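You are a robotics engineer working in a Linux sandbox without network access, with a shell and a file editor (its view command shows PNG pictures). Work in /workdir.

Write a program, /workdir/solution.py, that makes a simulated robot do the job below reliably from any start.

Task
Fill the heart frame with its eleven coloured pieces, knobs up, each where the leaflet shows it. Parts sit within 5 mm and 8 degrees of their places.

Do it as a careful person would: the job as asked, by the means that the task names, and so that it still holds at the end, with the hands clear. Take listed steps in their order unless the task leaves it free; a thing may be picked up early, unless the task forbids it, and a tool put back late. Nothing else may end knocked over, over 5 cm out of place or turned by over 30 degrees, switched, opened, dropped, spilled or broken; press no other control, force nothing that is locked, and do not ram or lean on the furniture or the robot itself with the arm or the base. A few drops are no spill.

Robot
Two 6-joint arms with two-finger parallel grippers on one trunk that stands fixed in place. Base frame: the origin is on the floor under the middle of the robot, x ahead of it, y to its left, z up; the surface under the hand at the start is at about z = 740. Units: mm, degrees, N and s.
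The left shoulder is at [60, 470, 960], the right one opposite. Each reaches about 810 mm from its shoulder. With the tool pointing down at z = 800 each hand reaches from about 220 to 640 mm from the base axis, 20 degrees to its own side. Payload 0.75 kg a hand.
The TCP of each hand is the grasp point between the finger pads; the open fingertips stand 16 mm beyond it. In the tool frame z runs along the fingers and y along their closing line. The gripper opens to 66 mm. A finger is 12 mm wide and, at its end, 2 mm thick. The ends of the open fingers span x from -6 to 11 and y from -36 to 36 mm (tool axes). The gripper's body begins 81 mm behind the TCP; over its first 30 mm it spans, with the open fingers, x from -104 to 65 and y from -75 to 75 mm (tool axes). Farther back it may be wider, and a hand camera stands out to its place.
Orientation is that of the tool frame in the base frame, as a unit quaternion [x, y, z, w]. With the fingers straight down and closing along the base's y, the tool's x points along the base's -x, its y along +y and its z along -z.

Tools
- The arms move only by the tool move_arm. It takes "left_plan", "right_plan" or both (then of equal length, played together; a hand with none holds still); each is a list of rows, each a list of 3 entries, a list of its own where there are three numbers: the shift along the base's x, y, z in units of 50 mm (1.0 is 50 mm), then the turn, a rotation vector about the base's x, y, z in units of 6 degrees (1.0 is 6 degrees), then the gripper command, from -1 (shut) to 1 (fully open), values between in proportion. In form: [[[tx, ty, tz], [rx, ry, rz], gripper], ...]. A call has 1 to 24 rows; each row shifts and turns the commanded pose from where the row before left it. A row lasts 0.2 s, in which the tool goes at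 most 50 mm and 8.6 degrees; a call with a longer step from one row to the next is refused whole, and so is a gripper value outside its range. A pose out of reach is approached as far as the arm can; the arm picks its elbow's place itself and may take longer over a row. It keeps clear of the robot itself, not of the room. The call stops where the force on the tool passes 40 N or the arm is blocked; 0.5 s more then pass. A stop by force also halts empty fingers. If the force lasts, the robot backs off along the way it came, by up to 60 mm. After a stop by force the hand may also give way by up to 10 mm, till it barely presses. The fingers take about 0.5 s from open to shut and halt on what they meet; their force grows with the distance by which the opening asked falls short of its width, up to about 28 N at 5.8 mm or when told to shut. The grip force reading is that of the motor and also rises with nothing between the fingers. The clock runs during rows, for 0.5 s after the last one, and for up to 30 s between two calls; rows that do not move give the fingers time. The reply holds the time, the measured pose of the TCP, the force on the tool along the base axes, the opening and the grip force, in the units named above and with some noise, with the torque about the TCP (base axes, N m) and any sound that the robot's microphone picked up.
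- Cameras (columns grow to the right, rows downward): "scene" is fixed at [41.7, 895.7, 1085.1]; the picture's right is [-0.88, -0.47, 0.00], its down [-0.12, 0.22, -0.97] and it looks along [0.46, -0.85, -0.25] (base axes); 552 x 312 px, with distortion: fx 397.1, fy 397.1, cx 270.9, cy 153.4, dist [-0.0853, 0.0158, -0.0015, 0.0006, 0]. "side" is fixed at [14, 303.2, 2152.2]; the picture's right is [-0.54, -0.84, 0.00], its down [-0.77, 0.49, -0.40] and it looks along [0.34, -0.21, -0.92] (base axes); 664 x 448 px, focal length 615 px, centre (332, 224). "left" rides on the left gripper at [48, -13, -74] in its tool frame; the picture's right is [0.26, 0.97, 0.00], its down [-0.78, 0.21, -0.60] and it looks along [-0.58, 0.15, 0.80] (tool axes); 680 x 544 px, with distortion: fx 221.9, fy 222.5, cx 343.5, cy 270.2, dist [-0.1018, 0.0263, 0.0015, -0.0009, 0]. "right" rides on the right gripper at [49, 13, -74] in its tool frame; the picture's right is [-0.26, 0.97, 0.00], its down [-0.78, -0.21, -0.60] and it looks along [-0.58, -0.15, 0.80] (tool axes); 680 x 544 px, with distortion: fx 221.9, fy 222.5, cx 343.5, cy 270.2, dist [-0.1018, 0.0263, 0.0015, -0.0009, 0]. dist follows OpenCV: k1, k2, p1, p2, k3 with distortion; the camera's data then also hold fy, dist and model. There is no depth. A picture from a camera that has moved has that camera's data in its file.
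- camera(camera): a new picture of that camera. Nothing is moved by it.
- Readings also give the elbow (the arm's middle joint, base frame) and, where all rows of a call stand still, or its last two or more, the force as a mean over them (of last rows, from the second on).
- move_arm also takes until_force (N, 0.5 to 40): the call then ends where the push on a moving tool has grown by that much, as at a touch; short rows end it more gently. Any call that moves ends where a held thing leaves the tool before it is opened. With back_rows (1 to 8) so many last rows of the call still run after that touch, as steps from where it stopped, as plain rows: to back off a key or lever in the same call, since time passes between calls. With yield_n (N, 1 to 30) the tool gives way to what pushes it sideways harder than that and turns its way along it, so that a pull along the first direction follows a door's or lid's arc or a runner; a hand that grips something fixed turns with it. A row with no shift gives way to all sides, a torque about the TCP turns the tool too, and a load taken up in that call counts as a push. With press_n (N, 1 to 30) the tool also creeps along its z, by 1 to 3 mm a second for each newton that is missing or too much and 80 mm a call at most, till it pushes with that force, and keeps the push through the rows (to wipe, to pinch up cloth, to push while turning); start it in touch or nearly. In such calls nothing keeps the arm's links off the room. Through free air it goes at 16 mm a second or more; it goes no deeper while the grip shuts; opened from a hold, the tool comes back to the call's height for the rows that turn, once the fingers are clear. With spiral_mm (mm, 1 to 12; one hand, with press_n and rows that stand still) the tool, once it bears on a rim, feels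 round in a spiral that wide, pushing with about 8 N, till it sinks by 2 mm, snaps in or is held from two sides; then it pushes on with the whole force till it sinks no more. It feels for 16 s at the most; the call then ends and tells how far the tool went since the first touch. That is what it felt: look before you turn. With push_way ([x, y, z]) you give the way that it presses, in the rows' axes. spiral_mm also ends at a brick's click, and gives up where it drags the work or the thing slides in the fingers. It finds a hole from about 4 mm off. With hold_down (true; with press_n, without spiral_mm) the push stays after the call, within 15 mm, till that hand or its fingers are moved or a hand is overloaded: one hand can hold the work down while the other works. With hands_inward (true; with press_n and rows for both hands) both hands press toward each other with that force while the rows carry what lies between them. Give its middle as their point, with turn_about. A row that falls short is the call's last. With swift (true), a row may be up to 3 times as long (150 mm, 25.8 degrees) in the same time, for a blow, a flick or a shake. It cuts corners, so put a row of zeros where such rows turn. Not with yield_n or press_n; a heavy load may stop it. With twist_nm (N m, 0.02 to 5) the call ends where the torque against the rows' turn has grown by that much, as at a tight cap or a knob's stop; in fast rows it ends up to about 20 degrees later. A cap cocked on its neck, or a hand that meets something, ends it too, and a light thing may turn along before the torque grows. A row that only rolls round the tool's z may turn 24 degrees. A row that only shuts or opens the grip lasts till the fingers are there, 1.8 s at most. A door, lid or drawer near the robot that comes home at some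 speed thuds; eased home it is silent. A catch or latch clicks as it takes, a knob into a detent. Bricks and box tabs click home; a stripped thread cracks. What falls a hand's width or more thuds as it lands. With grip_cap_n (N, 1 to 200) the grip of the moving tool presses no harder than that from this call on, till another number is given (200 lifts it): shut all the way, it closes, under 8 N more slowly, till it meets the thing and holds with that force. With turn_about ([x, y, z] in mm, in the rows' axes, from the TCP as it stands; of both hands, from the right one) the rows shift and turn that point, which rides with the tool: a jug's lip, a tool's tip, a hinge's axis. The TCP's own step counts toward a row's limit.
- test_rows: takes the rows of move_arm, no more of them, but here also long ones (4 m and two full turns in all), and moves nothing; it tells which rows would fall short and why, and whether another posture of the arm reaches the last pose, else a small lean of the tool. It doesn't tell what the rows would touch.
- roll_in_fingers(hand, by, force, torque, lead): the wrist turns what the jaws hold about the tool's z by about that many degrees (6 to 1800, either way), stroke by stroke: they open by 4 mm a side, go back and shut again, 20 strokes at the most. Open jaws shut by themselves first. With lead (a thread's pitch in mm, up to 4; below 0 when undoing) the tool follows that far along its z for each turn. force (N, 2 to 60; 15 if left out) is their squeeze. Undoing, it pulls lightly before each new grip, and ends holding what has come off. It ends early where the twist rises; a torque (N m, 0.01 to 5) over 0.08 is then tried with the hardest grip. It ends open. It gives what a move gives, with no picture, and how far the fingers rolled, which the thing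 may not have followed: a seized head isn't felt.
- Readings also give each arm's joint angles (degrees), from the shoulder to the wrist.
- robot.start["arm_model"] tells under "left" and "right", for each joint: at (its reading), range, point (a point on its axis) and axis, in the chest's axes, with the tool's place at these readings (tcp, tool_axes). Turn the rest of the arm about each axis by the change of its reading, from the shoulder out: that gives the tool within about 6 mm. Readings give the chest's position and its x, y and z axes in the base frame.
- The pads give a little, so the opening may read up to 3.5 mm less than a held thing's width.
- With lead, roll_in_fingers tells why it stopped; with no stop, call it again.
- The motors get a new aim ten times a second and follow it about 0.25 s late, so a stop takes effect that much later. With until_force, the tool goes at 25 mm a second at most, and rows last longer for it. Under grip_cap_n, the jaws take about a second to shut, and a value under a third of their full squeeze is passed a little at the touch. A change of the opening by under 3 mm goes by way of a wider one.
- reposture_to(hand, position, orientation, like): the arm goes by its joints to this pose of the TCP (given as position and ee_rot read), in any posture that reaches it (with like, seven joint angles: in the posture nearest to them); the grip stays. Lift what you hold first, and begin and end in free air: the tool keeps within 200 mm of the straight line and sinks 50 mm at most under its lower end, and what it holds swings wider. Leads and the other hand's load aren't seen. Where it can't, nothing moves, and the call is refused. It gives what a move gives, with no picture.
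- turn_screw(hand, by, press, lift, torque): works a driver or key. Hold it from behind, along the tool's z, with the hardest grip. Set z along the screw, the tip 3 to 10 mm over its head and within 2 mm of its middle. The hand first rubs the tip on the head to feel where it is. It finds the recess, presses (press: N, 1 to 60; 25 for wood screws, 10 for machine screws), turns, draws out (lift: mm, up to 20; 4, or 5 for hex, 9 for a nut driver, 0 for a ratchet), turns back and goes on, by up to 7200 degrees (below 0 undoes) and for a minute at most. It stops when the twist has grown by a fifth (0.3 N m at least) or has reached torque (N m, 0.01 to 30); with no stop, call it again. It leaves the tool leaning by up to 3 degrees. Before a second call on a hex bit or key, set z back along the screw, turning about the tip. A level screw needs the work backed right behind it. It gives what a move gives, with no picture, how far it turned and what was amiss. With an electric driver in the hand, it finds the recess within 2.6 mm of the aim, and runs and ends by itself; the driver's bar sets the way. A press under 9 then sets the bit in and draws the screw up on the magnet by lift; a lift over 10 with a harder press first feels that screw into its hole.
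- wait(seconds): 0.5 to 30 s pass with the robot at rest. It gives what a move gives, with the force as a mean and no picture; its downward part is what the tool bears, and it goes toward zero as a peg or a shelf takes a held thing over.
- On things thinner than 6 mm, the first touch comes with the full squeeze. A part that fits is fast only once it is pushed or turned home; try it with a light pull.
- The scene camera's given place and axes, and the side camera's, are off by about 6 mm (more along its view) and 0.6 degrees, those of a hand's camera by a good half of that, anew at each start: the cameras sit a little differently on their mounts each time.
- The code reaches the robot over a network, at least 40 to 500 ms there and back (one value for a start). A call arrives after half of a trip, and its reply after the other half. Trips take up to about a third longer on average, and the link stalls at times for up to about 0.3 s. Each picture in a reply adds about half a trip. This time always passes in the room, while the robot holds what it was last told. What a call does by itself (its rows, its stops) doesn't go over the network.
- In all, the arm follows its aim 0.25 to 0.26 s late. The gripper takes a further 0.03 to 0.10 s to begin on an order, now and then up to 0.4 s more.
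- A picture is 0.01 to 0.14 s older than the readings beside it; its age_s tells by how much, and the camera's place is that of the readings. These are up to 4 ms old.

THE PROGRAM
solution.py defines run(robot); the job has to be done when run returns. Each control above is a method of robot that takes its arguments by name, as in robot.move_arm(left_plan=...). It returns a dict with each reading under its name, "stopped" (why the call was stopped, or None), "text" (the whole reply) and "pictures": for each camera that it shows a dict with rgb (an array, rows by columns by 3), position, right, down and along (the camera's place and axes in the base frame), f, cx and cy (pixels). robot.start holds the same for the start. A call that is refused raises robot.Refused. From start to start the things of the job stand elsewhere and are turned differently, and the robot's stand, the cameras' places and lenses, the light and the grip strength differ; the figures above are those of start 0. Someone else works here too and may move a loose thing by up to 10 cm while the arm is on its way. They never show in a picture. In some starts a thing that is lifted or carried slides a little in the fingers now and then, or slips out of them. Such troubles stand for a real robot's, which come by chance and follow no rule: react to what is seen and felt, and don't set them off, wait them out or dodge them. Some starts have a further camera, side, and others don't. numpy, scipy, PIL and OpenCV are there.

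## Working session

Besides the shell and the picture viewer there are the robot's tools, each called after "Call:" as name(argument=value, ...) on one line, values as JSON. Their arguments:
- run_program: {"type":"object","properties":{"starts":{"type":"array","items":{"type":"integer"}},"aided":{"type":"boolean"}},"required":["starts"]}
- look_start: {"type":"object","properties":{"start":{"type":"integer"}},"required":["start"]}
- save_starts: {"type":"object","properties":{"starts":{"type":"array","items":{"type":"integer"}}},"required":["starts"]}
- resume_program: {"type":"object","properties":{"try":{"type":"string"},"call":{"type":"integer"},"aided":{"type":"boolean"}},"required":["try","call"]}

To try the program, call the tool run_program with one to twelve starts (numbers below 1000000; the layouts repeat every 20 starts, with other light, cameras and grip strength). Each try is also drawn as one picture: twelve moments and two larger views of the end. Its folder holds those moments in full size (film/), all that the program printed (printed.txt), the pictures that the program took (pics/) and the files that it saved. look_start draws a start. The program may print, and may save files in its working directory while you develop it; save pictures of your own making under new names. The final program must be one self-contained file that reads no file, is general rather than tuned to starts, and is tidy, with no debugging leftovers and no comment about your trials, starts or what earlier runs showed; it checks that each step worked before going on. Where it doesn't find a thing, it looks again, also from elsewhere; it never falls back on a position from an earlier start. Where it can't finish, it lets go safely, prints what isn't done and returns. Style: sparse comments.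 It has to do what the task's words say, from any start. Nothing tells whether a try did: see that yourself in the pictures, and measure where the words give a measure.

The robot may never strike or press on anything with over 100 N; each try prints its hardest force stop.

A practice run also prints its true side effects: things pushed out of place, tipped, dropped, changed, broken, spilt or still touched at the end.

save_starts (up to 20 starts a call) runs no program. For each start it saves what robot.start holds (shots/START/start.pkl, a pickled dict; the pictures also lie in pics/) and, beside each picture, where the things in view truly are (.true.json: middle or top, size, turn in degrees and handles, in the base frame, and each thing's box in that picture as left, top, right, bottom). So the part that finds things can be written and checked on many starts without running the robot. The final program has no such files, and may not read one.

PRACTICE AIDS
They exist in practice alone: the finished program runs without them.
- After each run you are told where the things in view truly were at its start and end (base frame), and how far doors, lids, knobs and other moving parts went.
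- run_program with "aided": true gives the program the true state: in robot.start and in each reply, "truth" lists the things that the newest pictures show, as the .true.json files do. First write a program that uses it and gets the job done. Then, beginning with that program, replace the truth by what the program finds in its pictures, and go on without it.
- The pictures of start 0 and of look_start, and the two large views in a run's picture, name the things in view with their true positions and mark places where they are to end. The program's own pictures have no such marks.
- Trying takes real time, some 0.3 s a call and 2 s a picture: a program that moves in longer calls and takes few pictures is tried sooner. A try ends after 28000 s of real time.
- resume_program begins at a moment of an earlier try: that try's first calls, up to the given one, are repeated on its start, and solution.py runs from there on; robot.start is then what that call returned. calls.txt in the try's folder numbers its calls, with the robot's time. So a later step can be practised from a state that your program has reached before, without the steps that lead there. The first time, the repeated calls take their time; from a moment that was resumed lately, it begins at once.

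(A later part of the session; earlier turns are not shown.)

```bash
        scores = np.array([cv2.matchTemplate(patch, stamp, cv2.TM_CCOEFF_NORMED) for stamp in stamps])
        least = max(0.4, scores.max() - 0.1)
        for _ in range(3):
            turn, i, j = summit(scores)
            if scores[turn, i, j] < least:
                break
            x, y = plan.points[row, column, :2] + (np.array([i, j]) - slack) * plan.cell
            guesses.append((scores[turn, i, j], x, y, yaws[turn]))
            scores[np.abs(wrap(yaws - yaws[turn])) < 35 * DEG] = 0
    return sorted(guesses, reverse=True)[:5]


def frame_guesses(plan):
    edges = plan.edges()
    edges = [cv2.GaussianBlur(np.float32(part), (0, 0), 1.5)[::2, ::2] for part in (edges.real, edges.imag)]
    marks = np.vstack([edge_marks(heart(radius), 0, TOP, 4) for radius in (OUTER, POCKET)])
    half = int(Frame.radius / plan.cell / 2) + 2
    guesses = []
    for yaw in np.arange(0, 360, 5) * DEG:
        turn = np.exp(1j * yaw)
        cells = (marks[:, 0] + 1j * marks[:, 1]) * turn / plan.cell / 2
        kernel = np.zeros((2 * half + 1, 2 * half + 1), complex)
        np.add.at(kernel, (np.round(cells.real).astype(int) + half, np.round(cells.imag).astype(int) + half),
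                  ((marks[:, 6] + 1j * marks[:, 7]) * turn) ** 2 / len(marks))
        score = correlate(edges[0], kernel.real) + correlate(edges[1], kernel.imag)
        row, column = summit(score)
        guesses.append((score[row, column], plan.x[2 * row], plan.y[2 * column], yaw))
    return sorted(guesses, reverse=True)[:3]
EOF
cat > src/c_world.py <<'EOF'


class World:
    """A Kalman filter over the arms' reading errors, the camera mounts and the poses of all things."""
    ERROR = np.r_[np.array([0.4, 0.5, 0.6, 1, 1, 1.5, 0.5, 0.5]) * DEG, np.tile([3, 3, 3] + [1.5 * DEG] * 3, 2),
                  np.full(4, 1.5 * DEG)]
    DRIFT = spread(2, 2, 0.5, 0.5)

    def __init__(self, kinematics):
        self.kinematics = kinematics
        blocks = {}
        for hand in HANDS:
            blocks["error", hand] = np.diag(self.ERROR ** 2)
            blocks["drift", hand] = self.DRIFT
            blocks["mount", hand] = spread(2.5, 3.5, 0.3, 0.3)
        blocks.update({name: np.eye(6) for name in SHAPES})
        ends = np.cumsum([len(block) for block in blocks.values()])
        self.index = {key: slice(end - len(block), end) for (key, block), end in zip(blocks.items(), ends)}
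        self.covariance = block_diag(*blocks.values())
        self.values = {key: np.zeros(len(block)) for key, block in blocks.items() if key[0] in ("error", "drift")}
        self.poses = {("mount", hand): pose(at, np.array(turn) * DEG) for hand, (at, turn) in MOUNTS.items()}
        self.holder = {}
        self.posture = {}

    def known(self, names=SHAPES):
        return [name for name in names if name in self.poses]

    def error_basis(self, hand, reading):
        """The ways in which a tool may lie off its reading: joint zeros, sag, and offsets in tool and base axes."""
        arm = self.kinematics[hand]
        joints = arm.joints(reading)
        jacobian = arm.jacobian(joints)
        sag = jacobian[:, 1:3] * (norm(arm.wrist(reading)[:2]) / 500, np.sin(joints[1] + joints[2]))
        turns = jacobian[:, 1:5] * np.repeat([0, 1], 3)[:, None]
        return np.c_[jacobian, sag, np.eye(6), np.kron(np.eye(2), reading[:3, :3].T), turns]

    def persistence(self, hand, reading):
        step = twist(inv(self.posture.get(hand, reading)) @ reading)
        return np.exp(-(2 + norm(step[:3]) + 150 * norm(step[3:])) / 600)

    def tool(self, hand, reading):
        return moved(reading, self.error_basis(hand, reading) @ self.values["error", hand]
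                     + self.persistence(hand, reading) * self.values["drift", hand])

    def reading_for(self, hand, tool):
        reading = tool
        for _ in range(3):
            reading = tool @ inv(self.tool(hand, reading)) @ reading
        return reading

    def camera(self, view):
        return self.tool(view.hand, view.reading) @ self.poses["mount", view.hand]

    def advance(self, hand, reading):
        keep, drift = self.persistence(hand, reading), self.index["drift", hand]
        self.values["drift", hand] *= keep
        self.covariance[drift] *= keep
        self.covariance[:, drift] *= keep
        self.covariance[drift, drift] += (1 - keep ** 2) * self.DRIFT
        self.posture[hand] = reading

    def rows(self, key, block=np.eye(6)):
        rows = np.zeros((len(block), len(self.covariance)))
        rows[:, self.index[key]] = block
        return rows

    def tool_rows(self, hand):
        return self.rows(("error", hand), self.error_basis(hand, self.posture[hand])) + self.rows(("drift", hand))

    def correct(self, rows, prior, step, posterior):
        gain = self.covariance @ rows.T @ inv(prior)
        change = gain @ step
        self.covariance -= gain @ (prior - posterior) @ gain.T
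        self.covariance = (self.covariance + self.covariance.T) / 2
        for key in self.values:
            self.values[key] += change[self.index[key]]
        for key in self.poses:
            self.poses[key] = moved(self.poses[key], change[self.index[key]])

    def constrain(self, name, misfit, sigma):
        """Takes in that a function of a thing's pose is zero."""
        value = misfit(self.poses[name])
        slope = np.array([misfit(moved(self.poses[name], step)) - value for step in 1e-4 * np.eye(6)]).T / 1e-4
        rows = self.rows(name, slope)
        prior = rows @ self.covariance @ rows.T + np.diag(np.square(sigma))
        self.correct(rows, prior, -value, np.zeros_like(prior))

    def rest(self, name, height):
        self.constrain(name, lambda at: np.r_[at[2, 3] - height, at[2, :2]], (0.1, 0.001, 0.001))

    def loosen(self, name, covariance):
        self.covariance[self.index[name], self.index[name]] += covariance

    def forget(self, name):
        self.poses.pop(name, None)
        self.holder.pop(name, None)

    def put(self, name, at, covariance):
        self.forget(name)
        self.covariance[self.index[name]] = self.covariance[:, self.index[name]] = 0
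        self.poses[name] = at
        self.loosen(name, covariance)

    def reparent(self, name, rows):
        change = np.eye(len(self.covariance))
        change[self.index[name]] += rows
        self.covariance = change @ self.covariance @ change.T

    def attach(self, name, hand, reading):
        """From here on the piece's pose is kept in the tool frame, with its knob between the pads."""
        self.advance(hand, reading)
        self.poses[name] = inv(self.tool(hand, reading)) @ self.poses[name]
        self.reparent(name, -adjoint(inv(self.poses[name])) @ self.tool_rows(hand))
        self.holder[name] = hand
        self.loosen_held(name, spread(1.5, 0.7, 2, 3))

    def loosen_held(self, name, covariance):
        self.loosen(name, covariance)
        axis = np.array([(0, 0, PLATE + 4), (0, 0, KNOB_TOP)])
        self.constrain(name, lambda at: place(at, axis)[:, 1], (0.4, 0.4))
        self.constrain(name, lambda at: at[1, 2:3], (0.7 * DEG,))

    def detach(self, name, reading):
        hand = self.holder.pop(name)
        self.advance(hand, reading)
        self.reparent(name, adjoint(inv(self.poses[name])) @ self.tool_rows(hand))
        self.poses[name] = self.tool(hand, reading) @ self.poses[name]

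    def where(self, name):
        hand = self.holder.get(name)
        return self.tool(hand, self.posture[hand]) @ self.poses[name] if hand else self.poses[name]

    def sight_test(self, view, name, at):
        """A function that tells which points of a thing the other things hide."""
        eye = self.camera(view)[:3, 3]
        others = {other: self.where(other) for other in self.known(PIECES) if other != name}
        solids = [planes @ inv(there) for other, there in others.items() if norm(there[:3, 3] - at[:3, 3]) < 220
                  for planes in (PIECES[other].plate, PIECES[other].knob)]

        def hidden(shift, points, kind):
            points = place(at @ shift, points)
            result = np.zeros(len(points), bool)
            for planes in solids:
                result |= crossed(planes, eye, points)
            if name in PIECES:
                result |= crossed(PIECES[name].knob @ inv(at @ shift), eye, points) & (kind != KNOB)
                if "frame" in self.poses:
                    for height in TABLE + RIM - np.array([1.0, 4.0]):
                        share = (height - points[:, 2]) / (eye[2] - points[:, 2])
                        passing = place(inv(self.poses["frame"]), points + share[:, None] * (eye - points))
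                        result |= ((share > 0) & (heart_distance(passing, POCKET) > 0)
                                   & (heart_distance(passing, OUTER) < 0))
            return result

        return hidden

    def fit(self, view, name, at=None, covariance=None):
        """Fits a thing where it is believed to be, or at a trial pose."""
        hand, camera = view.hand, self.camera(view)
        rows = self.rows(name) if at is None else 0 * self.rows(name)
        at = self.where(name) if at is None else at
        relative = inv(camera) @ at
        rows -= adjoint(inv(relative)) @ self.rows(("mount", hand))
        if self.holder.get(name) != hand:
            rows -= adjoint(inv(at) @ self.tool(hand, view.reading)) @ self.tool_rows(hand)
        prior = rows @ self.covariance @ rows.T + spread(0.15, 0.2, 0.2, 0.1)
        if covariance is not None:
            prior = prior + covariance
        result = Fit(view, SHAPES[name], relative, prior, self.sight_test(view, name, at))
        result.rows, result.pose = rows, at
        return result

    def accept(self, fit):
        self.correct(fit.rows, fit.prior, fit.step, inv(inv(fit.prior) + fit.information))

    def enter(self, view):
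        """Gets ready for a picture; empty fingers show how the camera sits on its mount."""
        self.advance(view.hand, view.reading)
        key = "mount", view.hand
        if view.hand not in self.holder.values() and view.free.all():
            rows = -adjoint(self.poses[key]) @ self.rows(key)
            prior = rows @ self.covariance @ rows.T + spread(0.2, 0.3, 0.2, 0.2)
            fit = Fit(view, view.fingers, inv(self.poses[key]), prior, lambda shift, points, kind: kind < 0)
            if fit.quality > 0.5:
                fit.rows = rows
                self.accept(fit)
        if view.free.all():
            view.mask_fingers(self.poses[key])

    def see(self, view, names=SHAPES):
        """Takes in the named things, nearest first; gives the fit of each."""
        self.enter(view)
        eye = self.camera(view)[:3, 3]
        distance = {name: norm(self.where(name)[:3, 3] - eye) - 150 * (name == "frame") for name in self.known(names)}
        fits = {}
        for name in sorted(distance, key=distance.get):
            fits[name] = fit = self.fit(view, name)
            fit.good = fit.quality > 0.55 and fit.extent > 45 and fit.surprise < 6
            if fit.good:
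                self.accept(fit)
        return fits

    def find(self, name, views, centre, half):
        """Searches pictures for a thing around a place; true if it was found."""
        self.forget(name)
        best = None
        for view in views:
            self.enter(view)
            plan = Plan(self, view, TABLE + SHAPES[name].face, centre, half)
            if not plan.valid.any():
                continue
            if name == "frame":
                guesses = frame_guesses(plan)
            else:
                plan.even_out()
                guesses = piece_guesses(plan, PIECES[name], self.room_for(name, view, plan))
            for score, x, y, yaw in guesses:
                at, doubt = flat(x, y, TABLE, yaw), spread(4, 0.2, 0.2, 5)
                if name in PIECES and self.crowded(name, at):
                    eye = self.camera(view)[:3, 3]
                    at[:3, 3] += 8 * (eye - at[:3, 3]) / (eye[2] - TABLE)
                    doubt = spread(4, 6, 7, 5)
                fit = self.fit(view, name, at, doubt)
                merit = fit.quality * min(1, fit.share / 0.8) * min(1, fit.extent / 100) + 0.3 * score
                if fit.quality > 0.55 and fit.share > 0.45 and (best is None or merit > best[0]):
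                    best = merit, view, moved(at, fit.step), doubt
        if best is None:
            return False
        _, view, at, doubt = best
        self.put(name, at, doubt + spread(10, 0, 0, 5))
        if doubt[2, 2] < 1:
            self.loosen(name, spread(0, 30, 30, 0))
            self.rest(name, TABLE)
        if not self.see(view, [name])[name].good:
            self.forget(name)
        return name in self.poses

    def room_for(self, name, view, plan):
        """Where in a plan a piece may be looked for: not on the leaflet, nor on another piece's knob."""
        room = np.ones(plan.valid.shape)
        if "leaflet" in self.poses:
            planes = (Leaflet.solid - (0, 0, 0, 5)) @ inv(self.poses["leaflet"])
            room *= ~crossed(planes, self.camera(view)[:3, 3], plan.points.reshape(-1, 3)).reshape(room.shape)
        return room

    def crowded(self, name, at):
        """Whether a piece at this pose would lie on the frame or on another piece."""
        points = place(at, PIECES[name].marks[:, :3])
        if "frame" in self.poses and heart_distance(place(inv(self.poses["frame"]), points), OUTER).min() < 4:
            return True
        return any(outside(PIECES[other].sides, place(inv(self.where(other)), points)[:, :2]).min() < 4
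                   for other in self.known(PIECES) if other != name and other not in self.holder)
EOF
sed -i 's/^from scipy.ndimage/from scipy.linalg import block_diag\nfrom scipy.ndimage/' src/a_geometry.py
cat > dev.py <<'EOF'
import glob,json,pickle,time,sys
exec(compile(''.join(open(f).read() for f in sorted(glob.glob('/workdir/src/[a-y]_*.py'))),'/workdir/tmp/all.py','exec'))
open('/workdir/tmp/all.py','w').write(''.join(open(f).read() for f in sorted(glob.glob('/workdir/src/[a-y]_*.py'))))
np.set_printoptions(precision=2,suppress=True,linewidth=220)
def reading(r,h):
    return pose(r[h+'_position'],Rotation.from_quat(r[h+'_ee_rot']).as_rotvec())
def newworld(s): return World({h:Kinematics(s,h) for h in HANDS})
def draw(W,view,fits=None,k=2,crop=None):
    im=cv2.resize((view.rgb*165*(0.6+0.4*view.free[...,None])).clip(0,255).astype(np.uint8)[...,::-1],None,fx=k,fy=k,interpolation=cv2.INTER_CUBIC).copy()
    for n in W.known():
        rel=inv(W.camera(view))@W.where(n)
        t=Trace(view,SHAPES[n],rel,lambda p,kk:W.sight_test(view,n,W.where(n))(np.eye(4),p,kk),np.zeros((6,6)))
        if t.count<6: continue
        f=t.match(np.zeros((1,6)),1)[0][0]
        for p,g in zip(t.pixels,f): cv2.circle(im,tuple(np.round(((p+.5)*k-.5)*16).astype(int).tolist()),20,(0,255,0) if g>.4 else (0,0,255),-1,cv2.LINE_AA,4)
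    return im if crop is None else im[crop[1]*k:crop[3]*k,crop[0]*k:crop[2]*k]
EOF
cat > t1.py <<'EOF'
from dev import *
s=pickle.load(open('shots/0/start.pkl','rb'));W=newworld(s)
log=pickle.load(open('runs/005_start0/log.pkl','rb'))
V=[View(h,s['pictures'][h],reading(s,h),s[h+'_width']) for h in HANDS]
K=W.kinematics['left'];q=K.joints(V[0].reading);print(q/DEG,s['left_joint angles'],twist(inv(K.tool(q))@V[0].reading))
for n in list(PIECES)+['frame']:
    t=time.time();ok=W.find(n,V,(480,0),(300,680));print(n,ok,round(time.time()-t,2),W.poses[n][:3,3] if ok else '',heading(W.poses[n])/DEG if ok else '')
ims=[]
for v in V:
    t=time.time();F=W.see(v);print({n[:3]:round(f.quality,2) for n,f in F.items() if f.extent},time.time()-t,W.poses['mount',v.hand][:3,3]);ims.append(draw(W,v,crop=(0,0,680,400)))
cv2.imwrite('tmp/a.png',np.vstack(ims))
EOF
python3 t1.py
```

```text
[-52.02  27.86  68.17  -0.03  84.87 -51.79] [52.0, 16.7, 0.0, 79.2, 0.1, 85.0, 51.7] [ 0.  0. -0. -0.  0.  0.]
red square True 0.51 [ 670.57 -308.68  740.  ] -14.532656822649813
green triangle True 0.21 [574.82 206.28 740.01] -109.21359449827027
yellow triangle True 0.21 [329.85 213.13 740.01] -16.823367842439847
purple triangle True 0.33 [ 548.86 -239.35  740.01] -110.43040996436223
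blue rhomboid False 0.15  
white triangle True 0.37 [ 456.44 -193.07  740.01] 126.25741017567374
brown quadrant True 0.4 [ 358.41 -259.16  740.12] -111.96384432583828
orange quadrant True 0.41 [ 357.78 -258.86  742.72] 68.01932369570899
black quadrant True 0.38 [447.44 216.63 740.  ] -95.05553395423631
teal wedge True 0.2 [331.54 358.8  740.  ] -74.63724550444557
pink wedge False 0.21  
frame True 0.9 [399.87  19.85 740.  ] -94.83252787584303
{'fra': np.float64(0.91), 'yel': np.float64(0.8), 'bla': np.float64(0.91), 'tea': np.float64(0.83), 'gre': np.float64(0.85), 'whi': np.float64(0.91), 'ora': np.float64(0.85), 'bro': np.float64(0.81), 'pur': np.float64(0.75)} 0.09527969360351562 [ 47.62 -11.75 -69.92]
{'fra': np.float64(0.9), 'bro': np.float64(0.79), 'ora': np.float64(0.7), 'whi': np.float64(0.88), 'pur': np.float64(0.85), 'red': np.float64(0.88), 'bla': np.float64(0.8)} 0.08772826194763184 [ 48.97  11.23 -75.86]
```

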